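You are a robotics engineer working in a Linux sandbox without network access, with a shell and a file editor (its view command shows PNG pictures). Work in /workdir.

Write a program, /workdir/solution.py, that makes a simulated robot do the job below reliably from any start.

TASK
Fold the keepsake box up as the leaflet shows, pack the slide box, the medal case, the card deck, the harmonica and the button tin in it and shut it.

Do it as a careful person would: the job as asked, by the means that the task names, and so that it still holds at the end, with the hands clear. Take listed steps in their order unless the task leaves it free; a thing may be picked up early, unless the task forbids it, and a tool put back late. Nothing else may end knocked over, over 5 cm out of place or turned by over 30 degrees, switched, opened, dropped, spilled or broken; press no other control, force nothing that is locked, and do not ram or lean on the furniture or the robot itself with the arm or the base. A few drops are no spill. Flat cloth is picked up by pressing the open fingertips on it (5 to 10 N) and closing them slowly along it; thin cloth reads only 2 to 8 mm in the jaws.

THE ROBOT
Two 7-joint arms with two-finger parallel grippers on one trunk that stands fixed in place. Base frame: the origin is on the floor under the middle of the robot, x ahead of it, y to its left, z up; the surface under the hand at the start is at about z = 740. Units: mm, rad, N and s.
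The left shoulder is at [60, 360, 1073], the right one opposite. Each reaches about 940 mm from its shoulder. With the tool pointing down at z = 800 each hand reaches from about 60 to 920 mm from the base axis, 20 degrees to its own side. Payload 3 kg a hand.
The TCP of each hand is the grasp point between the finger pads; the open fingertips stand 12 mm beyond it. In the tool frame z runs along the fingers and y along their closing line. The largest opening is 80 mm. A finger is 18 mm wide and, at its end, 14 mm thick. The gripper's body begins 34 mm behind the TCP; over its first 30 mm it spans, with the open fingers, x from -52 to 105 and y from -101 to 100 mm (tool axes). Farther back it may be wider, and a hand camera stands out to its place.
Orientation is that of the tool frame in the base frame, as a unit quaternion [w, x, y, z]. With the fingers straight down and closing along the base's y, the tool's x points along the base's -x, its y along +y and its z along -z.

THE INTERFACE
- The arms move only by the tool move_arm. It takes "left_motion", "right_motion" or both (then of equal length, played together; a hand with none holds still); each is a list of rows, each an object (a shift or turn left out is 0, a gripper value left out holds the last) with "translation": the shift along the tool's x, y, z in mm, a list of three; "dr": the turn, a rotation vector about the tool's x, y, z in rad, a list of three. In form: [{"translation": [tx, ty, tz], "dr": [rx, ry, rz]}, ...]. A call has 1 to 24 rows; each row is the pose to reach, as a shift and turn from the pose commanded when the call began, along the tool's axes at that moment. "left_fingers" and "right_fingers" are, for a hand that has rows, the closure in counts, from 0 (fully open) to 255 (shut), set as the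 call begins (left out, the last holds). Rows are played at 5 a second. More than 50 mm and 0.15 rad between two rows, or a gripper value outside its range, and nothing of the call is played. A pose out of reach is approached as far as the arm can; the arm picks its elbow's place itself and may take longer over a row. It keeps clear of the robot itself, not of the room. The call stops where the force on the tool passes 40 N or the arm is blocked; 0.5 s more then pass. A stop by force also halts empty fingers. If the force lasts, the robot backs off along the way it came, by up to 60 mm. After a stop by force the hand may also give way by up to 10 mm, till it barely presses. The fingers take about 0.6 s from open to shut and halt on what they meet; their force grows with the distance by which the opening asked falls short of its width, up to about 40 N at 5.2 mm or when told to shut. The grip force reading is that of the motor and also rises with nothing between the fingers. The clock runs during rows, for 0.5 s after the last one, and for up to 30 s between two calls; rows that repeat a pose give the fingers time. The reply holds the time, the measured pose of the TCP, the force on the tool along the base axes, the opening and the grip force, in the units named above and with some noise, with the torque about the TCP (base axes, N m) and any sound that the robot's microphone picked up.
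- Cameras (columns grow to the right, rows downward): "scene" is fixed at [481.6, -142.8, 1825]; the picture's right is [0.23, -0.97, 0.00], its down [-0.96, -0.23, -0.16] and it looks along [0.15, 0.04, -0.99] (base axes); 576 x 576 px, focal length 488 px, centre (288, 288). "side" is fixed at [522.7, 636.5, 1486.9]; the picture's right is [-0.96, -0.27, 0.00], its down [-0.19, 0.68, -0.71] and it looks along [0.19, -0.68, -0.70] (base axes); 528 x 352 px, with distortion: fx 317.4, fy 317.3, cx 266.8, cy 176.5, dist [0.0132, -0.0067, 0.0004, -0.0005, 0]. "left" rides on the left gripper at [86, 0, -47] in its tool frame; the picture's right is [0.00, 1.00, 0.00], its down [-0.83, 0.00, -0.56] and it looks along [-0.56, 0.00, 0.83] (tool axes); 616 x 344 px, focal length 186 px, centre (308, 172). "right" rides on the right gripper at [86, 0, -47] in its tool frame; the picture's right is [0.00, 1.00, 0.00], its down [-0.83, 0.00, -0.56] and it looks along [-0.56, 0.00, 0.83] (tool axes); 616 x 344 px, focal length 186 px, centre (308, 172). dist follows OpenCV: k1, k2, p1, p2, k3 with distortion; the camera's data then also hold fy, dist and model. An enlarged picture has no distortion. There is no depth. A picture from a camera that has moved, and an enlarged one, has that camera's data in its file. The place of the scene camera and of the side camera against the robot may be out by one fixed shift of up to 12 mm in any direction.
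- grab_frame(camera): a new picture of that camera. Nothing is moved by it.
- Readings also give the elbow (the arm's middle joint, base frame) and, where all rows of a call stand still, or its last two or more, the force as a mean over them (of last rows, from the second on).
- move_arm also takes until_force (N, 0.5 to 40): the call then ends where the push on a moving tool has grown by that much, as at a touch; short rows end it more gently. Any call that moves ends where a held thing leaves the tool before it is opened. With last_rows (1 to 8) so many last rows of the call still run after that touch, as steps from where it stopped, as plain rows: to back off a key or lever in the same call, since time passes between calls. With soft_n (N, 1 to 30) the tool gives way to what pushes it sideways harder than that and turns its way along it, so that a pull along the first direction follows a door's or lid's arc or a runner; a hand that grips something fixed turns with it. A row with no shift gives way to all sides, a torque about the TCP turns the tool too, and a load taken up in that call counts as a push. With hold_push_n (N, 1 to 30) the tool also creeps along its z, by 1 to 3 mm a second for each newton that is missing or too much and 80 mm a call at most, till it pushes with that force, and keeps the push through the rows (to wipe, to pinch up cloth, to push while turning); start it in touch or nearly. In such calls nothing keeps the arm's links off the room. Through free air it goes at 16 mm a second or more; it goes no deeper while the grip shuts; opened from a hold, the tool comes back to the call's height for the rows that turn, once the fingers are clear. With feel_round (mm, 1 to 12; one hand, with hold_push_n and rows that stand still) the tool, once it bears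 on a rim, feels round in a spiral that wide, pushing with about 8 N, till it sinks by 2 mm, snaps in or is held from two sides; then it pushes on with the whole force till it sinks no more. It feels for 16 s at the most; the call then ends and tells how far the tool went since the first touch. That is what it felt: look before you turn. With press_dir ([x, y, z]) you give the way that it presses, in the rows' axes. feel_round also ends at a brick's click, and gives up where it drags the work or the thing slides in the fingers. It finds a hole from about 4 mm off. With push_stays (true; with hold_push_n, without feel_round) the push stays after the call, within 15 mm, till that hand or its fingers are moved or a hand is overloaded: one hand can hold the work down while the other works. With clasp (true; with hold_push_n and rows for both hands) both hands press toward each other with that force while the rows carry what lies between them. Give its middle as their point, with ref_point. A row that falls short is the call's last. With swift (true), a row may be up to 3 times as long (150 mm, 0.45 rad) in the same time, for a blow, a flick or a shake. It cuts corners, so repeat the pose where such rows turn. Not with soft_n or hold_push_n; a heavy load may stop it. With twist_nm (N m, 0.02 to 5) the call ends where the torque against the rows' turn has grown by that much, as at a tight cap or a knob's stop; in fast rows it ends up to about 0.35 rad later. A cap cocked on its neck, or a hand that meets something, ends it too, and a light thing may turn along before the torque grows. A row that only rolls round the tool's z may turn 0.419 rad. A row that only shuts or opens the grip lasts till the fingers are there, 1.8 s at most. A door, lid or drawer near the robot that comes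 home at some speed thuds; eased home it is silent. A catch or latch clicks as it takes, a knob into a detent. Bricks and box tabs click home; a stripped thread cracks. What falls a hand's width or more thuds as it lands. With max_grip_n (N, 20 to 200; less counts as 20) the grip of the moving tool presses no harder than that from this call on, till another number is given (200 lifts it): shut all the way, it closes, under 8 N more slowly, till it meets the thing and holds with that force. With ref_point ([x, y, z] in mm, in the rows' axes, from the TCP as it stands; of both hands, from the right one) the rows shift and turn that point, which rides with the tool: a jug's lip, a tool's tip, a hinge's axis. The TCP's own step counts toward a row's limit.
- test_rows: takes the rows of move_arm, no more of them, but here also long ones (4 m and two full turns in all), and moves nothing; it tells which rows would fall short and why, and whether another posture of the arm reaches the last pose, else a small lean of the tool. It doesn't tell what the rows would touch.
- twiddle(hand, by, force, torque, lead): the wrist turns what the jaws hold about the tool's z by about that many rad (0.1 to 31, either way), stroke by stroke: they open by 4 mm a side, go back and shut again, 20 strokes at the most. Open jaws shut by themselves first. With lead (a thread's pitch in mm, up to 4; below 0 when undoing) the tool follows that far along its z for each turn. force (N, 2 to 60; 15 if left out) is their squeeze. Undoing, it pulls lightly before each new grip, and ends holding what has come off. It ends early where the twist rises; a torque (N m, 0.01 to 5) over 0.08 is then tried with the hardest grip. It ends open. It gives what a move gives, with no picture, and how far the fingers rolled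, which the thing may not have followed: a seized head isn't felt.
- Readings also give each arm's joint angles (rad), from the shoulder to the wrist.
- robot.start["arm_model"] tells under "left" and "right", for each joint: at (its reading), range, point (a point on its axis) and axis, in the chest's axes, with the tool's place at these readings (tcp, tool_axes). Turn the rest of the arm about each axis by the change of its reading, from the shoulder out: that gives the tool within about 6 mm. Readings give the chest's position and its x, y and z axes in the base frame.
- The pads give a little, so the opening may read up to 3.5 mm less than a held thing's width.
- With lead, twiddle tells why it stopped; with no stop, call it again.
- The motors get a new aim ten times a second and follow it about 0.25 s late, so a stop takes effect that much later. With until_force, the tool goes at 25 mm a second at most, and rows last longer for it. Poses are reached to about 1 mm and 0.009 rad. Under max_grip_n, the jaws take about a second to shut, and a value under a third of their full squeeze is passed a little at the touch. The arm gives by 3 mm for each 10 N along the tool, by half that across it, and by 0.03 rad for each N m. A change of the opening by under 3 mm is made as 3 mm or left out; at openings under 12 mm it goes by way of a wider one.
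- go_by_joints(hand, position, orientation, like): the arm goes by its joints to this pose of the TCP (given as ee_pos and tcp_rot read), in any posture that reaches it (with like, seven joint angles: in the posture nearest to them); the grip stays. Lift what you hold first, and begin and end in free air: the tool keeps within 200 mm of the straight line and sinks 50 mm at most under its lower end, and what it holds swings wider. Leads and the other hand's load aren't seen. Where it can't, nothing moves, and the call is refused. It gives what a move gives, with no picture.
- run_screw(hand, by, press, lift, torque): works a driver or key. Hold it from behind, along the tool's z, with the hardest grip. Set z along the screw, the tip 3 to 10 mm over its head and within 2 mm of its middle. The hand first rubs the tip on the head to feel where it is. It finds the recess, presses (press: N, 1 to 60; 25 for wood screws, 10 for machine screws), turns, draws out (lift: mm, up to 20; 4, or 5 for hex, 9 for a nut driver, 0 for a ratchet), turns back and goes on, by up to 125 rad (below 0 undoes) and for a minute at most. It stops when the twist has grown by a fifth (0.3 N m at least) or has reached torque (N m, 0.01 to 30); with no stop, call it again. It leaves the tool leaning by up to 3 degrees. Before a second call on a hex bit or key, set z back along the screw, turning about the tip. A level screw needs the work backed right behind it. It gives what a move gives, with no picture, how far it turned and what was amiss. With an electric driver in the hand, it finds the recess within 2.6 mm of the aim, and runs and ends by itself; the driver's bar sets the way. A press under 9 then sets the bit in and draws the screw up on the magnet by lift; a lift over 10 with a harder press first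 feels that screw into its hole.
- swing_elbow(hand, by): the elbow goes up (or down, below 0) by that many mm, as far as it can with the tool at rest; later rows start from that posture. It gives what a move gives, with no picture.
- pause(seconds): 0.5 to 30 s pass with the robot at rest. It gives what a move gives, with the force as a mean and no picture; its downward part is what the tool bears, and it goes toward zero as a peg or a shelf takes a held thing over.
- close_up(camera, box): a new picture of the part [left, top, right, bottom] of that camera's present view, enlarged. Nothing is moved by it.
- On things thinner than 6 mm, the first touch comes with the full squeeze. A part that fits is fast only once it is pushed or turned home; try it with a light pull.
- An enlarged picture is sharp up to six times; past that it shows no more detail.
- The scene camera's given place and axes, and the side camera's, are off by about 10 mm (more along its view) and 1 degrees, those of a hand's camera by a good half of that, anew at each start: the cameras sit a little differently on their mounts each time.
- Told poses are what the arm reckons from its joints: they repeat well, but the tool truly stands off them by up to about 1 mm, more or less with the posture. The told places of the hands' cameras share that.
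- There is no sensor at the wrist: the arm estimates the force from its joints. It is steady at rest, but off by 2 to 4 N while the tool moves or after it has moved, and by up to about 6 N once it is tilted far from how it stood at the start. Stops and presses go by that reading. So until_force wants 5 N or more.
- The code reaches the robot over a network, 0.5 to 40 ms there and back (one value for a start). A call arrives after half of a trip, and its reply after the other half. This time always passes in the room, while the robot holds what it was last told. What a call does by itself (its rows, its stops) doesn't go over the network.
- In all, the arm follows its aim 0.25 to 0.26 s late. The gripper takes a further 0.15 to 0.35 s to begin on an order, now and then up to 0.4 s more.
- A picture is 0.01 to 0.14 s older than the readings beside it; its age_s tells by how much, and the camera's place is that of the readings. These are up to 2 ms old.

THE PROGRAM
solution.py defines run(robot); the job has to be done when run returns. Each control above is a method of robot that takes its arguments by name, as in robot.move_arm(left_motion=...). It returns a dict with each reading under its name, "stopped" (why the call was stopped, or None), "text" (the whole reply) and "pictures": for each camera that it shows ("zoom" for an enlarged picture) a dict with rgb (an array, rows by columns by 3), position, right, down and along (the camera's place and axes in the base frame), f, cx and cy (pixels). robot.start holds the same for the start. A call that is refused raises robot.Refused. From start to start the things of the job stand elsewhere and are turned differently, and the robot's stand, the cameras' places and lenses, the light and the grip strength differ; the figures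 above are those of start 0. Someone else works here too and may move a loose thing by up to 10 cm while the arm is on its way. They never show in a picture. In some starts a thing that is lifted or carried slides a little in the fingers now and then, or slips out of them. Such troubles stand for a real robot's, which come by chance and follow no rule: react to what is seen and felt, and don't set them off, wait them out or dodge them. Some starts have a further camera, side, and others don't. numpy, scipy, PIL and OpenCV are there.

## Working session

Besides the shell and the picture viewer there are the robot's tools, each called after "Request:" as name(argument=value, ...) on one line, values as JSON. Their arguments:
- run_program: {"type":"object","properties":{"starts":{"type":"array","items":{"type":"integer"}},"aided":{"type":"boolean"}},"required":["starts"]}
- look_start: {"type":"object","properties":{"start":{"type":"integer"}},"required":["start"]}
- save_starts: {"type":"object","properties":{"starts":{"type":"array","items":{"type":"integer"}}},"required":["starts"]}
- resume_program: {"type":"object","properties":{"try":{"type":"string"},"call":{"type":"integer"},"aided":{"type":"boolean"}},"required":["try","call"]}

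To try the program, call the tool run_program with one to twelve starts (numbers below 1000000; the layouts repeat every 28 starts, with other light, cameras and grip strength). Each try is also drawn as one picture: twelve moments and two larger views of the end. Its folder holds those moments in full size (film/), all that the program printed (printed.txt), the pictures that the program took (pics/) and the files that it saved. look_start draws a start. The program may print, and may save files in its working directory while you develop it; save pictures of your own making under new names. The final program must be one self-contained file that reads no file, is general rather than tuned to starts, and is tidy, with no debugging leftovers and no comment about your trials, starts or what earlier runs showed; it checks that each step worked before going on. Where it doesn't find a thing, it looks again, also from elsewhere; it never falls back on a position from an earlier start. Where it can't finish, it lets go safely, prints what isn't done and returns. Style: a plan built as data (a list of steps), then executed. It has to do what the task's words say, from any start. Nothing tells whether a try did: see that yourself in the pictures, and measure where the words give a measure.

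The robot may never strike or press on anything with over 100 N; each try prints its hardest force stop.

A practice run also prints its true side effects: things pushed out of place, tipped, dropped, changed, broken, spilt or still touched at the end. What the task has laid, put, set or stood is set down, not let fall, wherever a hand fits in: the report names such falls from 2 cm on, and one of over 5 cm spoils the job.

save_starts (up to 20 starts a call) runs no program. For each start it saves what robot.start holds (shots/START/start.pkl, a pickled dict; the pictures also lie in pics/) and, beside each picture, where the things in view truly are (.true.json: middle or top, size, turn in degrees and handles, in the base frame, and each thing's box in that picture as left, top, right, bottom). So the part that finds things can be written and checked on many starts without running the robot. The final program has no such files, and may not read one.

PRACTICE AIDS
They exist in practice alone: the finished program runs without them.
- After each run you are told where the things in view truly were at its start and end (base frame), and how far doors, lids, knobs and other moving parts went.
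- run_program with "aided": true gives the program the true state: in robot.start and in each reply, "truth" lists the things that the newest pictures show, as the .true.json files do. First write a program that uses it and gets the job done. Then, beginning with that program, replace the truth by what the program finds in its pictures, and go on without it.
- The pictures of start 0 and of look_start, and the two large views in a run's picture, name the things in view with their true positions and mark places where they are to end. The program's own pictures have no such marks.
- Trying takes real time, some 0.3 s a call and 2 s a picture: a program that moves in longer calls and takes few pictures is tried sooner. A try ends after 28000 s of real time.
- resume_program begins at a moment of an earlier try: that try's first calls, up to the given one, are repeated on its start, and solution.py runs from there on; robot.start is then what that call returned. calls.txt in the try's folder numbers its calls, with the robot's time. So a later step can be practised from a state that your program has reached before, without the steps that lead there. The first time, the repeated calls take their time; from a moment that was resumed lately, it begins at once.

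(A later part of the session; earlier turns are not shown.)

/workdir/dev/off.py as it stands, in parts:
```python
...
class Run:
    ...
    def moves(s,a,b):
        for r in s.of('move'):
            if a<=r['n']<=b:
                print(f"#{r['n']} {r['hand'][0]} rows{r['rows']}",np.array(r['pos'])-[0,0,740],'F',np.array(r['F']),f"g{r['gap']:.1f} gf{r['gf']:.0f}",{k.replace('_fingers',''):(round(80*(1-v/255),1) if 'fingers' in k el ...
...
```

Request:
run_program(starts=[1,2,4,6,7,8], aided=true)

```text
start 1: the program ran to its end; ended at 1601 s after 1154 calls; force stops 1, the hardest at 40 N; side effects: none; picture: runs/087_start1/film.png
truly, at the start (base frame, mm): keepsake box middle [689.0, -36.0, 741.0], turned 12.0 degrees; slide box middle [917.0, 278.0, 750.0], turned 58.0 degrees; keepsake box inside top [689.0, -34.0, 743.0], turned 12.0 degrees; medal case middle [760.0, 401.0, 750.0], turned 126.0 degrees; card deck middle [915.0, -325.0, 749.0], turned -56.0 degrees; harmonica middle [703.0, -341.0, 749.0], turned 74.0 degrees; button tin middle [820.0, -409.0, 750.0], turned 87.0 degrees; keepsake box lid middle [635.0, 217.0, 741.0], turned to 0.0 degrees (shut 90.0, open 0.0); keepsake box left lid wing middle [520.0, 196.0, 741.0], turned to 0.0 degrees (shut 90.0, open 0.0); keepsake box lid flap middle [610.0, 337.0, 741.0], turned to 0.0 degrees (shut 90.0, open 0.0); keepsake box back wall middle [662.0, 93.0, 741.0], turned to -0.0 degrees (shut 90.0, open 0.0); keepsake box right lid wing middle [749.0, 245.0, 741.0], turned to 0.0 degrees (shut 90.0, open 0.0); keepsake box left back ear middle [538.0, 66.0, 741.0], turned to 0.0 degrees (shut 90.0, open 0.0); keepsake box right back ear middle [786.0, 119.0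, 741.0], turned to 0.0 degrees (shut 90.0, open 0.0); keepsake box left side middle [565.0, -63.0, 741.0], turned to 0.0 degrees (shut 90.0, open 0.0); keepsake box right side middle [814.0, -10.0, 741.0], turned to 0.0 degrees (shut 90.0, open 0.0)
truly, at the end (base frame, mm): keepsake box middle [612.0, -204.0, 741.0], turned -5.0 degrees; slide box middle [647.0, -250.0, 753.0], turned -96.0 degrees; keepsake box inside top [613.0, -202.0, 743.0], turned -5.0 degrees; medal case middle [659.0, -166.0, 753.0], turned 85.0 degrees; card deck middle [571.0, -237.0, 752.0], turned -5.0 degrees; harmonica middle [584.0, -131.0, 752.0], turned -5.0 degrees; button tin middle [573.0, -175.0, 753.0], turned 171.0 degrees; keepsake box left front ear middle [530.0, -300.0, 767.0], turned to 89.6 degrees (shut 90.0, open 0.0); keepsake box wall top middle [603.0, -307.0, 793.0], turned to 89.8 degrees (shut 90.0, open 0.0); keepsake box left side middle [511.0, -194.0, 767.0], turned to 89.4 degrees (shut 90.0, open 0.0); keepsake box front wall middle [602.0, -310.0, 767.0], turned to 89.4 degrees (shut 90.0, open 0.0); keepsake box left lid wing middle [519.0, -191.0, 771.0], turned to 97.7 degrees (shut 90.0, open 0.0); keepsake box inner wall middle [603.0, -303.0, 767.0], turned to 89.4 degrees (shut 90.0, open 0.0); keepsake box lid flap middle [603.0, -299.0, 769.0], turned to 86.7 degrees (shut 90.0, open 0.0); keepsake box lid middle [613.0, -197.0, 791.0], turned to 93.0 degrees (shut 90.0, open 0.0); keepsake box right front ear middle [674.0, -314.0, 767.0], turned to 89.6 degrees (shut 90.0, open 0.0)
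truly, parts that move: keepsake box lid turns from 90 (shut) to 0 (open) degrees: 0 at the start, 0 to 93 on the way, 93 at the end; keepsake box left lid wing turns from 90 (shut) to 0 (open) degrees: 0 at the start, -1 to 165.9 on the way, 97.7 at the end; keepsake box lid flap turns from 90 (shut) to 0 (open) degrees: 0 at the start, 0 to 113 on the way, 86.7 at the end; keepsake box back wall turns from 90 (shut) to 0 (open) degrees: -0 at the start, -0.2 to 90.5 on the way, 87.6 at the end; keepsake box right lid wing turns from 90 (shut) to 0 (open) degrees: 0 at the start, 0 to 164.9 on the way, 95.6 at the end; keepsake box left back ear turns from 90 (shut) to 0 (open) degrees: 0 at the start, -77.1 to 151.5 on the way, 89.4 at the end; keepsake box right back ear turns from 90 (shut) to 0 (open) degrees: 0 at the start, -77.7 to 150.1 on the way, 89.5 at the end; keepsake box left side turns from 90 (shut) to 0 (open) degrees: 0 at the start, 0 to 161.8 on the way, 89.4 at the end
solution.py:769: RuntimeWarning: invalid value encountered in sqrt
  width = np.sqrt(contact @ contact - 17.5 ** 2)
GAVE UP shut the lid the lid does not stay shut call 1153 t 1599

start 2: the program ran to its end; ended at 1567 s after 1193 calls; force stops 4, the hardest at 44 N; side effects: none; picture: runs/087_start2/film.png
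truly, at the start (base frame, mm): keepsake box middle [610.0, -154.0, 741.0], turned 26.0 degrees; slide box middle [736.0, 324.0, 750.0], turned -146.0 degrees; keepsake box inside top [609.0, -152.0, 743.0], turned 26.0 degrees; medal case middle [879.0, 244.0, 750.0], turned -155.0 degrees; card deck middle [602.0, -518.0, 749.0], turned -129.0 degrees; harmonica middle [862.0, -377.0, 749.0], turned -111.0 degrees; button tin middle [717.0, -435.0, 750.0], turned -92.0 degrees; keepsake box left front ear middle [554.0, -329.0, 741.0], turned to 0.0 degrees (shut 90.0, open 0.0); keepsake box right lid wing middle [599.0, 134.0, 741.0], turned to 0.0 degrees (shut 90.0, open 0.0); keepsake box left side middle [496.0, -210.0, 741.0], turned to 0.0 degrees (shut 90.0, open 0.0); keepsake box lid middle [495.0, 79.0, 741.0], turned to 0.0 degrees (shut 90.0, open 0.0); keepsake box front wall middle [668.0, -273.0, 741.0], turned to -0.0 degrees (shut 90.0, open 0.0); keepsake box wall top middle [681.0, -298.0, 741.0], turned to -0.0 degrees (shut 90.0, open 0.0); keepsake box inner wall middle [694.0, -324.0, 741.0], turned to -0.0 degrees (shut 90.0, open 0.0); keepsake box lid flap middle [441.0, 189.0, 741.0], turned to 0.0 degrees (shut 90.0, open 0.0); keepsake box right back ear middle [666.0, 20.0, 741.0], turned to 0.0 degrees (shut 90.0, open 0.0)
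truly, at the end (base frame, mm): keepsake box middle [619.0, -208.0, 741.0], turned 0.0 degrees; slide box middle [658.0, -246.0, 753.0], turned 90.0 degrees; keepsake box inside top [619.0, -207.0, 743.0], turned 0.0 degrees; medal case middle [663.0, -164.0, 753.0], turned 91.0 degrees; card deck middle [582.0, -245.0, 752.0], turned -180.0 degrees; harmonica middle [585.0, -139.0, 752.0], turned 180.0 degrees; button tin middle [578.0, -184.0, 753.0], turned -6.0 degrees; keepsake box left front ear middle [548.0, -312.0, 767.0], turned to 89.6 degrees (shut 90.0, open 0.0); keepsake box left side middle [518.0, -209.0, 767.0], turned to 90.9 degrees (shut 90.0, open 0.0); keepsake box left lid wing middle [524.0, -205.0, 771.0], turned to 94.1 degrees (shut 90.0, open 0.0); keepsake box wall top middle [619.0, -312.0, 793.0], turned to 89.5 degrees (shut 90.0, open 0.0); keepsake box front wall middle [619.0, -315.0, 767.0], turned to 89.4 degrees (shut 90.0, open 0.0); keepsake box lid flap middle [619.0, -304.0, 770.0], turned to 86.9 degrees (shut 90.0, open 0.0); keepsake box inner wall middle [619.0, -308.0, 767.0], turned to 89.7 degrees (shut 90.0, open 0.0); keepsake box lid middle [619.0, -201.0, 792.0], turned to 92.9 degrees (shut 90.0, open 0.0); keepsake box left back ear middle [546.0, -105.0, 767.0], turned to 89.5 degrees (shut 90.0, open 0.0)
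truly, parts that move: keepsake box left front ear turns from 90 (shut) to 0 (open) degrees: 0 at the start, -77.5 to 143.1 on the way, 89.6 at the end; keepsake box right lid wing turns from 90 (shut) to 0 (open) degrees: 0 at the start, 0 to 161.5 on the way, 94 at the end; keepsake box left side turns from 90 (shut) to 0 (open) degrees: 0 at the start, 0 to 162 on the way, 90.9 at the end; keepsake box lid turns from 90 (shut) to 0 (open) degrees: 0 at the start, 0 to 92.9 on the way, 92.9 at the end; keepsake box front wall turns from 90 (shut) to 0 (open) degrees: -0 at the start, -0.1 to 90.5 on the way, 89.4 at the end; keepsake box wall top turns from 90 (shut) to 0 (open) degrees: -0 at the start, -0.2 to 100.3 on the way, 89.5 at the end; keepsake box inner wall turns from 90 (shut) to 0 (open) degrees: -0 at the start, -5.9 to 100.2 on the way, 89.7 at the end; keepsake box lid flap turns from 90 (shut) to 0 (open) degrees: 0 at the start, 0 to 93.3 on the way, 86.9 at the end
DONE call 1193 t 1567 real 1667

start 4: the program ran to its end; ended at 1542 s after 1128 calls; force stops 1, the hardest at 40 N; side effects: none; picture: runs/087_start4/film.png
truly, at the start (base frame, mm): keepsake box middle [668.0, -31.0, 741.0], turned 21.0 degrees; slide box middle [533.0, 497.0, 750.0], turned -84.0 degrees; keepsake box inside top [667.0, -30.0, 743.0], turned 21.0 degrees; medal case middle [787.0, 420.0, 750.0], turned 131.0 degrees; card deck middle [508.0, -417.0, 749.0], turned -95.0 degrees; harmonica middle [592.0, -393.0, 749.0], turned -106.0 degrees; button tin middle [616.0, -288.0, 750.0], turned -158.0 degrees; keepsake box lid middle [576.0, 211.0, 741.0], turned to 0.0 degrees (shut 90.0, open 0.0); keepsake box lid flap middle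 [532.0, 325.0, 741.0], turned to 0.0 degrees (shut 90.0, open 0.0); keepsake box right lid wing middle [684.0, 256.0, 741.0], turned to 0.0 degrees (shut 90.0, open 0.0); keepsake box left lid wing middle [465.0, 173.0, 741.0], turned to 0.0 degrees (shut 90.0, open 0.0); keepsake box back wall middle [621.0, 92.0, 741.0], turned to -0.0 degrees (shut 90.0, open 0.0); keepsake box right back ear middle [740.0, 137.0, 741.0], turned to 0.0 degrees (shut 90.0, open 0.0); keepsake box left back ear middle [502.0, 47.0, 741.0], turned to 0.0 degrees (shut 90.0, open 0.0); keepsake box left front ear middle [596.0, -200.0, 741.0], turned to -0.0 degrees (shut 90.0, open 0.0); keepsake box left side middle [549.0, -77.0, 741.0], turned to 0.0 degrees (shut 90.0, open 0.0)
truly, at the end (base frame, mm): keepsake box middle [620.0, -206.0, 741.0], turned 1.0 degrees; slide box middle [659.0, -243.0, 753.0], turned -89.0 degrees; keepsake box inside top [620.0, -204.0, 743.0], turned 1.0 degrees; medal case middle [662.0, -163.0, 753.0], turned 91.0 degrees; card deck middle [581.0, -242.0, 752.0], turned -179.0 degrees; harmonica middle [584.0, -136.0, 752.0], turned -178.0 degrees; button tin middle [580.0, -182.0, 753.0], turned -97.0 degrees; keepsake box left front ear middle [550.0, -311.0, 767.0], turned to 89.6 degrees (shut 90.0, open 0.0); keepsake box left side middle [518.0, -208.0, 767.0], turned to 89.4 degrees (shut 90.0, open 0.0); keepsake box left lid wing middle [524.0, -204.0, 771.0], turned to 93.9 degrees (shut 90.0, open 0.0); keepsake box wall top middle [622.0, -309.0, 793.0], turned to 89.6 degrees (shut 90.0, open 0.0); keepsake box front wall middle [622.0, -313.0, 767.0], turned to 89.4 degrees (shut 90.0, open 0.0); keepsake box inner wall middle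 [622.0, -306.0, 767.0], turned to 89.6 degrees (shut 90.0, open 0.0); keepsake box lid flap middle [622.0, -301.0, 769.0], turned to 86.6 degrees (shut 90.0, open 0.0); keepsake box lid middle [620.0, -199.0, 791.0], turned to 93.2 degrees (shut 90.0, open 0.0); keepsake box right front ear middle [694.0, -308.0, 767.0], turned to 89.6 degrees (shut 90.0, open 0.0)
truly, parts that move: keepsake box lid turns from 90 (shut) to 0 (open) degrees: 0 at the start, 0 to 93.2 on the way, 93.2 at the end; keepsake box lid flap turns from 90 (shut) to 0 (open) degrees: 0 at the start, 0 to 113 on the way, 86.6 at the end; keepsake box right lid wing turns from 90 (shut) to 0 (open) degrees: 0 at the start, 0 to 164.3 on the way, 96 at the end; keepsake box left lid wing turns from 90 (shut) to 0 (open) degrees: 0 at the start, 0 to 161.1 on the way, 93.9 at the end; keepsake box back wall turns from 90 (shut) to 0 (open) degrees: -0 at the start, -0.1 to 90.5 on the way, 87.6 at the end; keepsake box right back ear turns from 90 (shut) to 0 (open) degrees: 0 at the start, -78.6 to 149 on the way, 89.5 at the end; keepsake box left back ear turns from 90 (shut) to 0 (open) degrees: 0 at the start, -75 to 149.8 on the way, 89.5 at the end; keepsake box left front ear turns from 90 (shut) to 0 (open) degrees: -0 at the start, -74.6 to 145.7 on the way, 89.6 at the end
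GAVE UP shut the lid the lid does not stay shut call 1127 t 1540

start 6: the program ran to its end; ended at 1559 s after 1153 calls; force stops 3, the hardest at 40 N; side effects: none; picture: runs/087_start6/film.png
truly, at the start (base frame, mm): keepsake box middle [662.0, -60.0, 741.0], turned 18.0 degrees; slide box middle [568.0, 487.0, 750.0], turned 12.0 degrees; keepsake box inside top [662.0, -58.0, 743.0], turned 18.0 degrees; medal case middle [788.0, 392.0, 750.0], turned -133.0 degrees; card deck middle [542.0, -384.0, 749.0], turned -47.0 degrees; harmonica middle [697.0, -488.0, 749.0], turned 52.0 degrees; button tin middle [748.0, -371.0, 750.0], turned -124.0 degrees; keepsake box left lid wing middle [468.0, 152.0, 741.0], turned to 0.0 degrees (shut 90.0, open 0.0); keepsake box lid middle [580.0, 186.0, 741.0], turned to 0.0 degrees (shut 90.0, open 0.0); keepsake box left front ear middle [584.0, -226.0, 741.0], turned to -0.0 degrees (shut 90.0, open 0.0); keepsake box left back ear middle [500.0, 25.0, 741.0], turned to 0.0 degrees (shut 90.0, open 0.0); keepsake box lid flap middle [542.0, 302.0, 741.0], turned to 0.0 degrees (shut 90.0, open 0.0); keepsake box back wall middle [621.0, 65.0, 741.0], turned to -0.0 degrees (shut 90.0, open 0.0); keepsake box left side middle [542.0, -100.0, 741.0], turned to 0.0 degrees (shut 90.0, open 0.0); keepsake box right lid wing middle [691.0, 226.0, 741.0], turned to 0.0 degrees (shut 90.0, open 0.0); keepsake box front wall middle [704.0, -186.0, 741.0], turned to -0.0 degrees (shut 90.0, open 0.0)
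truly, at the end (base frame, mm): keepsake box middle [621.0, -208.0, 741.0], turned 1.0 degrees; slide box middle [660.0, -243.0, 753.0], turned -89.0 degrees; keepsake box inside top [621.0, -206.0, 743.0], turned 1.0 degrees; medal case middle [663.0, -162.0, 753.0], turned 91.0 degrees; card deck middle [583.0, -243.0, 752.0], turned 1.0 degrees; harmonica middle [586.0, -138.0, 752.0], turned 1.0 degrees; button tin middle [581.0, -182.0, 753.0], turned -33.0 degrees; keepsake box left front ear middle [550.0, -312.0, 767.0], turned to 89.6 degrees (shut 90.0, open 0.0); keepsake box left side middle [520.0, -209.0, 767.0], turned to 89.5 degrees (shut 90.0, open 0.0); keepsake box left lid wing middle [526.0, -206.0, 771.0], turned to 94.6 degrees (shut 90.0, open 0.0); keepsake box wall top middle [623.0, -311.0, 793.0], turned to 89.4 degrees (shut 90.0, open 0.0); keepsake box front wall middle [623.0, -315.0, 767.0], turned to 89.4 degrees (shut 90.0, open 0.0); keepsake box lid flap middle [623.0, -303.0, 770.0], turned to 86.9 degrees (shut 90.0, open 0.0); keepsake box inner wall middle [623.0, -308.0, 768.0], turned to 89.8 degrees (shut 90.0, open 0.0); keepsake box lid middle [621.0, -201.0, 792.0], turned to 92.8 degrees (shut 90.0, open 0.0); keepsake box right front ear middle [695.0, -310.0, 767.0], turned to 89.6 degrees (shut 90.0, open 0.0)
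truly, parts that move: keepsake box left lid wing turns from 90 (shut) to 0 (open) degrees: 0 at the start, 0 to 161.2 on the way, 94.6 at the end; keepsake box lid turns from 90 (shut) to 0 (open) degrees: 0 at the start, 0 to 92.8 on the way, 92.8 at the end; keepsake box left front ear turns from 90 (shut) to 0 (open) degrees: -0 at the start, -77.7 to 145 on the way, 89.6 at the end; keepsake box left back ear turns from 90 (shut) to 0 (open) degrees: 0 at the start, -78.1 to 151.1 on the way, 89.4 at the end; keepsake box lid flap turns from 90 (shut) to 0 (open) degrees: 0 at the start, 0 to 111.3 on the way, 86.9 at the end; keepsake box back wall turns from 90 (shut) to 0 (open) degrees: -0 at the start, -0.2 to 90.5 on the way, 87.6 at the end; keepsake box left side turns from 90 (shut) to 0 (open) degrees: 0 at the start, 0 to 162.1 on the way, 89.5 at the end; keepsake box right lid wing turns from 90 (shut) to 0 (open) degrees: 0 at the start, 0 to 165 on the way, 96.7 at the end
DONE call 1153 t 1559 real 1728

start 7: the program ran to its end; ended at 1540 s after 1204 calls; force stops 4, the hardest at 47 N; side effects: none; picture: runs/087_start7/film.png
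truly, at the start (base frame, mm): keepsake box middle [644.0, -73.0, 741.0], turned -16.0 degrees; slide box middle [607.0, 364.0, 750.0], turned 142.0 degrees; keepsake box inside top [644.0, -71.0, 743.0], turned -16.0 degrees; medal case middle [882.0, 461.0, 750.0], turned -152.0 degrees; card deck middle [563.0, -369.0, 749.0], turned -25.0 degrees; harmonica middle [747.0, -418.0, 749.0], turned 15.0 degrees; button tin middle [903.0, -253.0, 750.0], turned 36.0 degrees; keepsake box left lid wing middle [603.0, 212.0, 741.0], turned to 0.0 degrees (shut 90.0, open 0.0); keepsake box inner wall middle [592.0, -255.0, 741.0], turned to 0.0 degrees (shut 90.0, open 0.0); keepsake box lid middle [715.0, 177.0, 741.0], turned to 0.0 degrees (shut 90.0, open 0.0); keepsake box wall top middle [600.0, -228.0, 741.0], turned to -0.0 degrees (shut 90.0, open 0.0); keepsake box lid flap middle [748.0, 294.0, 741.0], turned to 0.0 degrees (shut 90.0, open 0.0); keepsake box front wall middle [608.0, -200.0, 741.0], turned to -0.0 degrees (shut 90.0, open 0.0); keepsake box left front ear middle [485.0, -166.0, 741.0], turned to -0.0 degrees (shut 90.0, open 0.0); keepsake box left back ear middle [557.0, 89.0, 741.0], turned to 0.0 degrees (shut 90.0, open 0.0); keepsake box back wall middle [680.0, 54.0, 741.0], turned to -0.0 degrees (shut 90.0, open 0.0)
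truly, at the end (base frame, mm): keepsake box middle [608.0, -206.0, 741.0], turned -4.0 degrees; slide box middle [647.0, -244.0, 753.0], turned 88.0 degrees; keepsake box inside top [608.0, -205.0, 743.0], turned -4.0 degrees; medal case middle [655.0, -163.0, 753.0], turned 88.0 degrees; card deck middle [569.0, -238.0, 752.0], turned -4.0 degrees; harmonica middle [579.0, -133.0, 752.0], turned -4.0 degrees; button tin middle [570.0, -178.0, 753.0], turned 118.0 degrees; keepsake box lid flap middle [603.0, -281.0, 912.0], turned to 19.2 degrees (shut 90.0, open 0.0); keepsake box left front ear middle [529.0, -305.0, 767.0], turned to 89.6 degrees (shut 90.0, open 0.0); keepsake box left lid wing middle [513.0, -186.0, 835.0], turned to 93.0 degrees (shut 90.0, open 0.0); keepsake box wall top middle [601.0, -310.0, 793.0], turned to 89.4 degrees (shut 90.0, open 0.0); keepsake box left side middle [506.0, -200.0, 767.0], turned to 89.2 degrees (shut 90.0, open 0.0); keepsake box front wall middle [601.0, -313.0, 767.0], turned to 89.4 degrees (shut 90.0, open 0.0); keepsake box inner wall middle [602.0, -306.0, 768.0], turned to 89.8 degrees (shut 90.0, open 0.0); keepsake box lid middle [610.0, -177.0, 849.0], turned to 62.8 degrees (shut 90.0, open 0.0); keepsake box right front ear middle [673.0, -314.0, 767.0], turned to 89.6 degrees (shut 90.0, open 0.0)
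truly, parts that move: keepsake box left lid wing turns from 90 (shut) to 0 (open) degrees: 0 at the start, 0 to 159.6 on the way, 93 at the end; keepsake box inner wall turns from 90 (shut) to 0 (open) degrees: 0 at the start, -1.3 to 100.5 on the way, 89.8 at the end; keepsake box lid turns from 90 (shut) to 0 (open) degrees: 0 at the start, 0 to 91.4 on the way, 62.8 at the end; keepsake box wall top turns from 90 (shut) to 0 (open) degrees: -0 at the start, -0.2 to 98.2 on the way, 89.4 at the end; keepsake box lid flap turns from 90 (shut) to 0 (open) degrees: 0 at the start, 0 to 99.7 on the way, 19.2 at the end; keepsake box front wall turns from 90 (shut) to 0 (open) degrees: -0 at the start, -0.1 to 90.6 on the way, 89.4 at the end; keepsake box left front ear turns from 90 (shut) to 0 (open) degrees: -0 at the start, -76.9 to 144.4 on the way, 89.6 at the end; keepsake box left back ear turns from 90 (shut) to 0 (open) degrees: 0 at the start, -77.4 to 150.7 on the way, 89.2 at the end
GAVE UP shut the lid the lid does not stay shut call 1203 t 1537

start 8: the program ran to its end; ended at 1573 s after 1182 calls; force stops 2, the hardest at 40 N; side effects: none; picture: runs/087_start8/film.png
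truly, at the start (base frame, mm): keepsake box middle [633.0, -10.0, 741.0], turned 8.0 degrees; slide box middle [917.0, 392.0, 750.0], turned -144.0 degrees; keepsake box inside top [633.0, -8.0, 743.0], turned 8.0 degrees; medal case middle [715.0, 524.0, 750.0], turned 117.0 degrees; card deck middle [579.0, -421.0, 749.0], turned 144.0 degrees; harmonica middle [792.0, -394.0, 749.0], turned 56.0 degrees; button tin middle [554.0, -308.0, 750.0], turned 148.0 degrees; keepsake box left front ear middle [526.0, -159.0, 741.0], turned to -0.0 degrees (shut 90.0, open 0.0); keepsake box lid middle [596.0, 247.0, 741.0], turned to 0.0 degrees (shut 90.0, open 0.0); keepsake box left lid wing middle [480.0, 234.0, 741.0], turned to 0.0 degrees (shut 90.0, open 0.0); keepsake box lid flap middle [579.0, 368.0, 741.0], turned to 0.0 degrees (shut 90.0, open 0.0); keepsake box back wall middle [614.0, 121.0, 741.0], turned to -0.0 degrees (shut 90.0, open 0.0); keepsake box left back ear middle [489.0, 103.0, 741.0], turned to 0.0 degrees (shut 90.0, open 0.0); keepsake box inner wall middle [660.0, -197.0, 741.0], turned to 0.0 degrees (shut 90.0, open 0.0); keepsake box wall top middle [656.0, -169.0, 741.0], turned to -0.0 degrees (shut 90.0, open 0.0); keepsake box right lid wing middle [712.0, 267.0, 741.0], turned to 0.0 degrees (shut 90.0, open 0.0)
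truly, at the end (base frame, mm): keepsake box middle [622.0, -207.0, 741.0], turned 0.0 degrees; slide box middle [659.0, -245.0, 753.0], turned 90.0 degrees; keepsake box inside top [622.0, -206.0, 743.0], turned 0.0 degrees; medal case middle [663.0, -163.0, 753.0], turned 90.0 degrees; card deck middle [585.0, -244.0, 752.0], turned -180.0 degrees; harmonica middle [587.0, -138.0, 752.0], turned 0.0 degrees; button tin middle [581.0, -182.0, 753.0], turned -118.0 degrees; keepsake box left front ear middle [550.0, -311.0, 767.0], turned to 89.6 degrees (shut 90.0, open 0.0); keepsake box left side middle [520.0, -208.0, 767.0], turned to 89.4 degrees (shut 90.0, open 0.0); keepsake box left lid wing middle [527.0, -204.0, 771.0], turned to 94.8 degrees (shut 90.0, open 0.0); keepsake box wall top middle [622.0, -311.0, 793.0], turned to 89.6 degrees (shut 90.0, open 0.0); keepsake box front wall middle [623.0, -314.0, 767.0], turned to 89.4 degrees (shut 90.0, open 0.0); keepsake box inner wall middle [622.0, -307.0, 767.0], turned to 89.6 degrees (shut 90.0, open 0.0); keepsake box lid flap middle [622.0, -303.0, 769.0], turned to 86.7 degrees (shut 90.0, open 0.0); keepsake box lid middle [622.0, -200.0, 791.0], turned to 93.1 degrees (shut 90.0, open 0.0); keepsake box right front ear middle [694.0, -310.0, 767.0], turned to 89.6 degrees (shut 90.0, open 0.0)
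truly, parts that move: keepsake box left front ear turns from 90 (shut) to 0 (open) degrees: -0 at the start, -77.5 to 143.8 on the way, 89.6 at the end; keepsake box lid turns from 90 (shut) to 0 (open) degrees: 0 at the start, 0 to 93.1 on the way, 93.1 at the end; keepsake box left lid wing turns from 90 (shut) to 0 (open) degrees: 0 at the start, -2.7 to 161.8 on the way, 94.8 at the end; keepsake box lid flap turns from 90 (shut) to 0 (open) degrees: 0 at the start, 0 to 102 on the way, 86.7 at the end; keepsake box back wall turns from 90 (shut) to 0 (open) degrees: -0 at the start, -0.3 to 90.5 on the way, 87.6 at the end; keepsake box left back ear turns from 90 (shut) to 0 (open) degrees: 0 at the start, -77.9 to 151 on the way, 89.5 at the end; keepsake box inner wall turns from 90 (shut) to 0 (open) degrees: 0 at the start, -6 to 100.5 on the way, 89.6 at the end; keepsake box wall top turns from 90 (shut) to 0 (open) degrees: -0 at the start, -0.2 to 103.5 on the way, 89.6 at the end
solution.py:769: RuntimeWarning: invalid value encountered in sqrt
  width = np.sqrt(contact @ contact - 17.5 ** 2)
DONE call 1182 t 1573 real 1749
```

```bash
cd /workdir; for s in 1 2 4 6 7 8; do echo "== $s"; grep -E "STOP|extra|CHEAT|FAILED|GAVE|REFUSED|> let_go|> seek" runs/087_start$s/log.txt | grep -v "held thing left" | grep -v "the push on" | sed -e 's/move_arm stopped in//; s/the commanded pose.*|/|/' | cut -c1-170; grep STEP runs/087_start$s/log.txt | awk '{printf "%s:%s ", $4, $2}'; echo; done
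```

```text
== 1
#372 483s   CHEAT ['far back ear']
#616 834s   extra {'heard': 'click, click'}
#867 1176s   STOP pause stopped (left hand): the force on the tool passed its limit at 40 N (the readings are from afte | T 617 -34 -3 NS=90 nbe=87 NW=162 FS=90 fbe=86 FW
#867 1176s   extra {'stopped (left hand)': 'the force on the tool passed its limit at 40 N (the readings are from after the stop); the commanded pose is now the measured 
#1079 1478s   STOP  row 12 (right hand): the force on the tool changed by as much as was asked; the comm | T 616 -30 -1 FW=89 WT=90 IW=89 NS=90 nfe=90 nbe=81 FS=90 ffe=90
#1096 1502s   STOP  row 12 (right hand): the force on the tool changed by as much as was asked; the comm | T 616 -30 -1 FW=89 WT=90 IW=89 NS=90 nfe=90 nbe=81 FS=90 fbe=86
#1153 1599s GAVE UP the lid does not stay shut
#1153 1599s  > let_go
0:0s 1:7s 2:33s 3:58s 4:66s 5:86s 6:213s 7:228s 8:359s 9:447s 10:510s 11:575s 12:749s 13:809s 14:854s 15:1022s 16:1218s 17:1345s 18:1370s 19:1398s 20:1441s 21:1482s 22:1506s 23:1523s 24:1555s 
== 2
#52 61s   sight harmonica FAILED [nan nan nan] err [nan nan nan] [0.0, 0.36]
#616 803s   extra {'heard': 'click, click'}
#726 938s   STOP  row 1 (left hand): the force on the tool passed its limit at 40 N (the readings are  | T 578 -47 5 NS=90 nbe=87 FS=90 fbe=88 FWg=50
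#836 1069s   STOP  row 2 (left hand): the force on the tool passed its limit at 43 N (the readings are  | T 599 -32 1 NS=92 nbe=87 NW=6 FS=90 fbe=88 FWg=95
#873 1127s   STOP  row 3 (left hand): the force on the tool passed its limit at 44 N (the readings are  | T 602 -33 1 NS=92 nbe=87 NW=35 FS=90 fbe=88 FWg=95
#960 1229s   STOP  row 3 (left hand): the force on the tool passed its limit at 42 N (the readings are  | T 603 -34 0 FL=21 NS=92 nbe=87 NW=95 FS=90 fbe=88 FWg=95
#1036 1326s   STOP  row 13 (left hand): the force on the tool changed by as much as was asked; the comma | T 601 -34 1 FW=90 WT=90 IW=89 NS=92 nbe=87 FS=90 ffe=90 fbe=88
#1066 1363s  > seek harmonica
#1138 1466s   STOP  row 13 (right hand): the force on the tool changed by as much as was asked; the comm | T 601 -34 1 FW=90 WT=90 IW=89 NS=92 nfe=90 nbe=86 FS=90 fbe=88
#1192 1565s   CHEAT ['lid']
0:0s 1:5s 2:29s 3:53s 4:68s 5:87s 6:204s 7:223s 8:348s 9:435s 10:497s 11:562s 12:729s 13:775s 14:824s 15:1043s 16:1197s 17:1293s 18:1330s 19:1392s 20:1420s 21:1447s 22:1470s 23:1488s 24:1522s 25:1565s 
== 4
#609 821s   extra {'heard': 'click, click'}
#808 1077s   STOP  row 1 (left hand): the force on the tool passed its limit at 40 N (the readings are  | T 599 -34 0 NS=91 nbe=86 NW=15 FS=91 fbe=85 FWg=97
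#999 1334s   STOP  row 13 (left hand): the force on the tool changed by as much as was asked; the comma | T 597 -34 0 FW=89 WT=90 IW=89 NS=91 nbe=86 FS=91 ffe=90 fbe=85
#1037 1389s   STOP  row 12 (left hand): the force on the tool changed by as much as was asked; the comma | T 597 -34 0 FW=89 WT=90 IW=89 NS=91 nfe=90 FS=91 ffe=90 fbe=85
#1071 1440s   CHEAT ['y']
#1127 1540s GAVE UP the lid does not stay shut
#1127 1540s  > let_go
0:0s 1:5s 2:28s 3:54s 4:63s 5:82s 6:205s 7:222s 8:362s 9:449s 10:510s 11:572s 12:742s 13:789s 14:842s 15:1049s 16:1203s 17:1315s 18:1338s 19:1366s 20:1394s 21:1424s 22:1448s 23:1466s 24:1497s 
== 6
#108 132s   STOP  row 2 (right hand): the force on the tool passed its limit at 40 N (the readings are | T 665 -59 19 NS=10
#417 556s   CHEAT ['far front ear']
#612 829s   extra {'heard': 'click, click'}
#745 1003s   STOP  row 3 (left hand): the force on the tool passed its limit at 40 N (the readings are  | T 590 -34 1 NS=90 nbe=86 FS=91 fbe=85 FWg=155
#826 1098s   STOP  row 1 (left hand): the force on the tool passed its limit at 40 N (the readings are  | T 601 -30 0 NS=91 nbe=86 NW=3 FS=91 fbe=85 FWg=97
#1024 1355s   STOP  row 13 (left hand): the force on the tool changed by as much as was asked; the comma | T 595 -27 1 FW=89 WT=90 IW=89 NS=91 nbe=86 FS=91 ffe=90 fbe=85
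#1043 1383s   STOP  row 13 (right hand): the force on the tool changed by as much as was asked; the comm | T 595 -27 1 FW=89 WT=90 IW=89 NS=91 nfe=90 nbe=86 FS=91 fbe=85
#1062 1411s   STOP  row 13 (left hand): the force on the tool changed by as much as was asked; the comma | T 595 -27 1 FW=89 WT=90 IW=89 NS=91 nfe=90 FS=91 ffe=90 fbe=85
#1081 1437s   STOP  row 13 (right hand): the force on the tool changed by as much as was asked; the comm | T 595 -27 1 FW=89 WT=90 IW=89 NS=91 nfe=90 nbe=83 FS=91 ffe=90
0:0s 1:5s 2:28s 3:53s 4:62s 5:62s 6:230s 7:247s 8:367s 9:457s 10:519s 11:582s 12:754s 13:800s 14:848s 15:1077s 16:1210s 17:1318s 18:1359s 19:1387s 20:1415s 21:1441s 22:1464s 23:1482s 24:1514s 25:1556s 
== 7
#126 150s   STOP  row 2 (right hand): the force on the tool passed its limit at 44 N (the readings are | T 649 -75 -16 NS=24
#232 272s   STOP  row 3 (right hand): the force on the tool passed its limit at 40 N (the readings are | T 599 -29 -1 NS=69 FS=3
#394 477s   CHEAT ['far back ear']
#591 739s   CHEAT ['wall top', 'inner wall']
#662 840s   extra {'heard': 'click, click'}
#845 1053s   STOP pause stopped (left hand): the force on the tool passed its limit at 47 N (the readings are from afte | T 589 -38 -1 NS=90 nbe=86 NW=28 FS=90 fbe=86 FWg
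#845 1053s   extra {'stopped (left hand)': 'the force on the tool passed its limit at 47 N (the readings are from after the stop); the commanded pose is now the measured 
#949 1178s   STOP  row 3 (left hand): the force on the tool passed its limit at 40 N (the readings are  | T 590 -38 -1 FL=12 NS=90 nbe=86 NW=94 FS=90 fbe=86 FWg=95
#1047 1302s   STOP  row 13 (left hand): the force on the tool changed by as much as was asked; the comma | T 590 -34 -1 FW=89 WT=90 IW=89 NS=90 nbe=86 FS=90 ffe=90 fbe=86
#1083 1355s   CHEAT ['y']
#1103 1381s  > seek card deck
#1120 1403s   STOP  row 13 (right hand): the force on the tool changed by as much as was asked; the comm | T 590 -34 -1 FW=89 WT=90 IW=89 NS=90 nfe=90 nbe=83 FS=90 ffe=90
#1149 1441s   STOP  row 13 (right hand): the force on the tool changed by as much as was asked; the comm | T 590 -34 -1 FW=89 WT=90 IW=89 NS=90 nfe=90 nbe=83 FS=90 fbe=86
#1203 1537s   CHEAT ['flap']
#1203 1537s GAVE UP the lid does not stay shut
#1203 1537s  > let_go
0:0s 1:5s 2:28s 3:53s 4:61s 5:81s 6:231s 7:248s 8:352s 9:440s 10:506s 11:569s 12:768s 13:816s 14:859s 15:1020s 16:1137s 17:1269s 18:1307s 19:1336s 20:1363s 21:1407s 22:1445s 23:1463s 24:1495s 
== 8
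#255 321s   STOP  row 3 (right hand): the force on the tool passed its limit at 40 N (the readings are | T 560 -25 -5 NS=67 FS=61
#647 853s   extra {'heard': 'click, click'}
#822 1088s   CHEAT ['x']
#887 1166s   STOP  row 3 (left hand): the force on the tool passed its limit at 40 N (the readings are  | T 595 -34 -1 NS=90 nbe=86 NW=89 FS=90 fbe=86 FWg=102
#1009 1318s  > seek medal case
#1091 1424s   STOP  row 12 (left hand): the force on the tool changed by as much as was asked; the comma | T 601 -35 -2 FW=89 WT=90 IW=89 NS=90 nfe=90 FS=90 ffe=90 fbe=86
#1110 1451s   STOP  row 13 (right hand): the force on the tool changed by as much as was asked; the comm | T 601 -35 -2 FW=89 WT=90 IW=89 NS=90 nfe=90 nbe=82 FS=90 ffe=90
0:0s 1:5s 2:28s 3:53s 4:61s 5:61s 6:186s 7:202s 8:383s 9:471s 10:533s 11:596s 12:779s 13:824s 14:874s 15:1088s 16:1206s 17:1300s 18:1346s 19:1373s 20:1428s 21:1456s 22:1477s 23:1496s 24:1528s 25:1570s 
```

```bash
cd /workdir; for s in 1 2 4 6 7 8; do echo "== $s"; grep -B1 CHEAT runs/087_start$s/log.txt | grep measure | cut -c1-210; awk '/STEP 22/,0' runs/087_start$s/log.txt | grep measure | tail -2 | cut -c1-210; done; cd dev; python3 -c "
from off import *
r=Run('087_start7'); r.moves(1166,1204)"
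```

```text
== 1
#372 483s   measure ok [0.95, 0.93, 0.78] 0.1s at 622 -33 -0.1 err -0.4 -2.4 -0.1 | NS=97/nan nfe=-41/-41 nbe=-40/nan FS=91/90 ffe=-40/-41 fbe=100/86
#1150 1597s   measure ok [0.98, 0.6] 0.1s at 611 -204 -5.4 err -1.1 0.1 -0.4 | FW=89/89 WT=90/90 IW=90/89 BW=87/nan LID=91/93 FL=87/87 NS=88/89 nfe=85/90 nbe=87/89 NW=97/98 FS=91/nan ffe=85/nan fbe=83/nan FWg=9
#1153 1599s   measure ok [0.98, 0.96] 0.1s at 611 -205 -5.5 err -1.0 -0.9 -0.5 | FW=90/89 WT=90/90 IW=90/89 BW=86/nan LID=90/93 FL=87/87 NS=87/89 nfe=85/90 nbe=87/89 NW=97/98 FS=91/nan ffe=85/nan fbe=83/nan FWg
== 2
#1192 1565s   measure ok [0.98, 1.0] 0.1s at 619 -210 0.2 err 0.3 -1.7 0.2 | FW=90/nan WT=90/90 IW=90/90 BW=86/88 LID=46/93 FL=87/87 NS=92/91 nfe=87/90 nbe=87/90 NW=95/94 FS=92/nan ffe=87/nan fbe=86/nan FWg=96/
#1157 1493s   measure ok [0.89] 0.0s at 620 -206 0.1 err 0.3 -2.2 0.1 | FW=91/nan WT=90/nan IW=90/nan FL=51/53 NS=92/92 nfe=87/nan nbe=87/86 NW=95/95 FS=92/90 ffe=87/nan fbe=86/88 FWg=96/95
#1192 1565s   measure ok [0.98, 1.0] 0.1s at 619 -210 0.2 err 0.3 -1.7 0.2 | FW=90/nan WT=90/90 IW=90/90 BW=86/88 LID=46/93 FL=87/87 NS=92/91 nfe=87/90 nbe=87/90 NW=95/94 FS=92/nan ffe=87/nan fbe=86/nan FWg=96/
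== 4
#1071 1440s   measure ok [0.94] 0.0s at 599 -55 -0.3 err 2.0 -20.8 -0.3 | FW=92/89 WT=90/90 IW=90/89 FL=62/nan NS=89/91 nfe=85/90 nbe=87/82 NW=94/nan FS=94/91 ffe=85/nan fbe=83/85 FWg=98/nan
#1092 1469s   measure ok [0.93] 0.1s at 619 -205 0.4 err 1.4 0.3 0.4 | FW=91/nan WT=90/nan IW=90/nan FL=63/65 NS=89/91 nfe=86/nan nbe=87/82 NW=94/94 FS=92/91 ffe=85/nan fbe=82/85 FWg=98/96
#1127 1540s   measure ok [0.98, 0.98] 0.1s at 621 -207 1.0 err 0.9 -1.0 0.0 | FW=91/nan WT=90/90 IW=90/90 BW=85/88 LID=91/93 FL=87/87 NS=87/89 nfe=86/90 nbe=87/90 NW=94/94 FS=92/nan ffe=85/nan fbe=82/nan FWg=98
== 6
#417 556s   measure ok [0.91, 0.89, 0.71] 0.1s at 597 -31 0.6 err 0.8 0.8 -0.4 | NS=91/nan nfe=-43/nan nbe=88/87 FS=89/88 ffe=101/84 fbe=88/86
#1117 1486s   measure ok [0.93] 0.0s at 620 -206 0.3 err 0.7 -1.0 0.3 | FW=90/nan WT=90/nan IW=90/nan FL=63/64 NS=90/91 nfe=87/nan nbe=87/83 NW=96/95 FS=93/91 ffe=86/nan fbe=82/85 FWg=99/97
#1152 1556s   measure ok [0.99, 1.0] 0.1s at 622 -208 0.9 err 0.7 -0.3 -0.1 | FW=89/nan WT=90/89 IW=90/90 BW=86/88 LID=92/93 FL=87/87 NS=91/90 nfe=87/90 nbe=87/89 NW=96/95 FS=93/nan ffe=86/nan fbe=82/nan FWg=99
== 7
#394 477s   measure ok [0.95, 0.83] 0.1s at 600 -29 0.7 err 0.1 0.6 -0.3 | NS=97/nan nfe=-42/-42 nbe=-41/nan FS=90/89 ffe=-42/-43 fbe=101/87
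#591 739s   measure ok [1.0, 0.4] 0.1s at 592 -40 -0.6 err -0.2 -0.0 0.4 | WT=29/19 IW=0/11 NS=89/88 nfe=85/83 nbe=88/86 FS=90/88 ffe=85/83 fbe=87/86
#1083 1355s   measure ok [0.6, 0.63, 0.57] 0.2s at 590 -42 -1.1 err 0.3 -8.3 -0.1 | FW=91/89 WT=90/90 IW=90/89 FL=53/nan NS=90/90 nfe=84/90 nbe=88/83 NW=94/nan FS=91/90 ffe=84/90 fbe=87/86 FWg=96/nan
#1203 1537s   measure ok [0.85, 0.76, 0.89] 0.2s at 608 -207 -3.7 err -0.1 -0.6 0.3 | FW=89/89 WT=90/89 IW=90/90 BW=84/nan LID=70/69 FL=87/19 NS=85/89 nfe=84/90 nbe=88/89 NW=93/93 FS=92/nan ffe=84/nan fbe=85/na
#1168 1467s   measure ok [0.94] 0.0s at 621 -207 0.3 err 0.8 -0.7 0.3 | FW=89/nan WT=90/nan IW=90/nan FL=54/56 NS=89/90 nfe=85/nan nbe=88/83 NW=94/94 FS=92/90 ffe=84/nan fbe=85/86 FWg=96/95
#1203 1537s   measure ok [0.85, 0.76, 0.89] 0.2s at 608 -207 -3.7 err -0.1 -0.6 0.3 | FW=89/89 WT=90/89 IW=90/90 BW=84/nan LID=70/69 FL=87/19 NS=85/89 nfe=84/90 nbe=88/89 NW=93/93 FS=92/nan ffe=84/nan fbe=85/na
== 8
#822 1088s   measure ok [0.72, 0.72, 0.72, 0.72, 0.72, 0.72] 0.6s at 595 -32 1.7 err 4.2 0.5 1.7 | FW=90/nan WT=90/nan IW=90/nan NS=88/90 nfe=85/nan nbe=88/86 FS=94/90 ffe=84/nan fbe=86/86 FWg=102/102
#1146 1499s   measure ok [0.92] 0.0s at 621 -206 0.1 err 0.1 -1.1 0.1 | FW=90/nan WT=90/nan IW=90/nan FL=56/58 NS=90/90 nfe=87/nan nbe=87/82 NW=95/95 FS=92/90 ffe=86/nan fbe=84/86 FWg=104/102
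#1181 1570s   measure ok [0.99, 1.0] 0.1s at 621 -208 0.4 err -1.1 -1.3 0.4 | FW=90/nan WT=90/90 IW=90/90 BW=86/88 LID=91/93 FL=87/87 NS=90/89 nfe=87/90 nbe=87/90 NW=95/95 FS=92/nan ffe=86/nan fbe=84/nan FWg=10
#1166 r rows10 [558.1  73.9 141.5] F [0.3 1.  1.3] g50.4 gf0 {'right': 49.9} T 620 -206 0 FL=56 NS=90 nbe=83 NW=94 FS=90 fbe=86 FWg=95 
#1169 r rows7 [588.6 165.2  29.1] F [-1.3  1.2  0.9] g50.4 gf0 {} T 620 -206 0 FL=56 NS=90 nbe=83 NW=94 FS=90 fbe=86 FWg=95 
#1170 r rows6 [588.1 164.3  29.4] F [-0.3  1.2  0.6] g3.0 gf22 {'max_grip_n': 20, 'right': 0.0} T 620 -207 0 FL=68 NS=90 nbe=83 NW=94 FS=90 fbe=86 FWg=95 
#1171 r rows24 [588.8  37.2 238.1] F [-0.3  1.6 -1.9] g3.0 gf22 {} T 620 -206 0 BW=44 LID=14 FL=49 NS=89 nbe=86 NW=94 FS=90 fbe=87 FWg=95 
#1172 r rows21 [ 590.7 -149.2  274. ] F [1.5 1.2 0. ] g3.0 gf22 {} T 622 -212 0 WT=89 BW=87 LID=10 FL=42 NS=89 nbe=89 NW=94 fbe=89 FWg=95 
#1173 l rows14 [553.3  26.3 128.5] F [-2.2  0.8  0.4] g0.0 gf30 {'left': 0.0} T 622 -217 0 WT=89 BW=87 LID=8 FL=44 NS=89 nbe=89 NW=94 fbe=90 FWg=95 
#1174 l rows11 [553.4 -91.2 110.9] F [-2.5  2.7  0.5] g0.0 gf30 {} T 622 -219 0 BW=87 LID=7 FL=45 NS=89 nbe=89 NW=94 FS=90 fbe=90 FWg=95 
#1176 r rows4 [ 590.7 -149.2  274.4] F [ 1.3 -0.3  0.5] g60.0 gf0 {'max_grip_n': 200, 'right': 59.9} T 622 -221 0 BW=83 LID=6 FL=49 NS=89 nbe=89 NW=94 FS=90 fbe=89 FWg=95 
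#1177 r rows2 [ 590.7 -191.   309.5] F [1.2 0.4 0.4] g80.1 gf0 {'right': 80.0} T 622 -221 0 BW=83 LID=5 FL=49 NS=89 nbe=89 NW=94 FS=90 fbe=89 FWg=95 
#1178 r rows8 [ 655.2 -130.9  324.5] F [-1.   0.7  0.1] g80.1 gf0 {} T 622 -221 0 BW=83 LID=5 FL=49 NS=89 nbe=89 NW=94 FS=90 fbe=89 FWg=95 
#1179 r rows17 [ 655.3 -223.2  225.9] F [-0.8  1.4  0.7] g80.1 gf0 {} T 622 -221 0 WT=89 BW=90 LID=24 FL=49 NS=89 nbe=90 NW=94 fbe=90 FWg=95 
#1180 l rows14 [648.5 -84.8  44. ] F [-1.5  1.3 -0.5] g0.0 gf30 {} T 622 -221 0 BW=90 LID=24 FL=49 NS=89 nbe=90 NW=94 FS=90 fbe=90 FWg=95 
#1181 r rows14 [ 656.1 -303.5  130.8] F [-0.4  2.5  1.2] g80.1 gf0 {} T 622 -221 0 FW=89 WT=89 IW=90 BW=90 LID=69 FL=49 nbe=90 ffe=90 fbe=90 
#1182 r rows4 [ 655.7 -277.   126.1] F [-1.   0.6  0.8] g67.2 gf1 {'right': 66.8} T 622 -221 0 FW=89 WT=89 IW=90 BW=90 LID=69 FL=50 nbe=90 fbe=90 FWg=95 
#1183 r rows3 [ 656.1 -277.9  122.1] F [-0.6  0.8  0.6] g64.2 gf0 {'right': 65.3} T 622 -221 0 FW=89 WT=89 IW=90 BW=86 LID=75 FL=52 nbe=89 fbe=89 FWg=95 
#1184 r rows3 [ 656.2 -278.1  118.9] F [ 0.  -0.8  0.5] g61.2 gf1 {'right': 61.8} T 622 -218 1 FW=89 WT=89 IW=90 BW=86 LID=77 FL=53 nbe=89 fbe=89 FWg=95 
#1185 r rows3 [ 656.4 -276.6  116.3] F [-0.3 -0.2  0.7] g57.3 gf0 {'right': 56.8} T 621 -213 1 FW=89 WT=89 IW=90 BW=86 LID=79 FL=53 nbe=89 ffe=90 fbe=89 
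#1186 r rows3 [ 655.6 -275.3  114.5] F [-0.9 -1.3  1. ] g51.6 gf1 {'right': 51.5} T 621 -209 1 FW=89 WT=89 IW=90 BW=86 LID=80 FL=54 nbe=89 ffe=90 fbe=89 
#1187 r rows3 [ 656.5 -275.1  111.6] F [ 0.4 -5.5  1.9] g45.3 gf3 {'right': 44.2} T 621 -207 1 FW=89 WT=89 IW=90 BW=86 LID=82 FL=54 nbe=89 ffe=90 fbe=89 
#1188 r rows3 [ 656.6 -278.5   99.6] F [ 0.5 -4.8  1.6] g45.3 gf2 {'right': 44.9} T 621 -207 1 FW=89 WT=89 IW=90 BW=87 LID=85 FL=54 nbe=89 ffe=90 fbe=89 
#1189 r rows2 [ 656.3 -280.9   89.9] F [-0.2 -4.4  1.5] g45.3 gf3 {'right': 46.4} T 621 -207 1 FW=89 WT=89 IW=90 BW=87 LID=88 FL=50 nbe=89 ffe=90 fbe=89 
#1190 r rows2 [ 656.4 -282.1   84.1] F [-0.3 -2.8  3.5] g48.3 gf1 {'right': 48.3} T 621 -207 1 FW=90 WT=89 IW=90 BW=89 LID=88 FL=38 nbe=90 ffe=90 fbe=90 
#1191 r rows3 [ 656.  -284.3   82.5] F [0.4 0.9 3.6] g56.4 gf0 {'right': 56.2} T 621 -207 1 FW=89 WT=89 IW=90 BW=90 LID=87 FL=37 nbe=90 ffe=90 fbe=90 
#1192 r rows2 [ 655.7 -284.4  125.9] F [1.  0.6 0.6] g56.4 gf0 {} T 621 -207 1 FW=89 WT=89 IW=90 BW=89 LID=74 FL=47 nbe=90 ffe=90 fbe=90 
#1193 r rows3 [ 621.8 -266.3  137.5] F [-1.   1.8  0.7] g0.0 gf34 {'right': 0.0} T 608 -206 -4 FW=89 WT=89 IW=90 BW=89 LID=69 FL=57 nbe=90 fbe=90 FWg=94 
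#1194 r rows1 [ 621.5 -266.5   97.5] F [-0.7  1.5  0.3] g0.0 gf34 {} T 608 -206 -3 FW=89 WT=89 IW=90 BW=90 LID=81 FL=57 ffe=90 fbe=90 FWg=94 
#1195 r rows7 [ 621.3 -265.9   68.9] F [-3.1  0.2  9.1] g0.0 gf34 {'until_force': 14} T 608 -206 -3 FW=89 WT=89 IW=90 BW=88 LID=91 FL=2 ffe=90 fbe=90 FWg=94 
#1197 r rows2 [ 621.1 -266.6  125. ] F [-0.3  0.2 -1. ] g0.0 gf34 {} T 608 -206 -4 FW=89 WT=89 IW=90 BW=88 LID=74 FL=19 nbe=90 fbe=90 FWg=94 
#1198 l rows2 [647.8 -25.   44. ] F [-0.1  0.4 -0.7] g0.0 gf30 {} T 608 -206 -4 FW=89 WT=89 IW=90 BW=87 LID=75 FL=19 ffe=90 fbe=89 FWg=94 
#1199 l rows3 [648.3 -25.1 128.9] F [-0.9  0.5  0.1] g0.0 gf30 {} T 608 -206 -4 FW=89 WT=89 IW=90 BW=86 LID=76 FL=19 ffe=90 fbe=89 FWg=94 
#1200 l rows0 [350.  410.3 230.7] F [ 0.1 -1.8 -0.4] g0.0 gf30 {'joints': 1} T 608 -206 -4 FW=89 WT=89 IW=90 LID=76 FL=19 nfe=90 FS=90 ffe=90 FWg=94 
#1201 r rows4 [ 511.  -207.7  131.8] F [-1.1  1.5 -0.5] g0.0 gf34 {} T 608 -206 -4 FW=89 WT=89 IW=90 LID=69 FL=19 NS=89 nfe=90 nbe=89 NW=93 
#1204 r rows0 [ 349.2 -409.8  230.1] F [-0.3  1.2  0.8] g0.0 gf34 {'joints': 1} T 608 -206 -4 FW=89 WT=89 IW=90 LID=63 FL=19 NS=89 nfe=90 NW=93 ffe=90 
```

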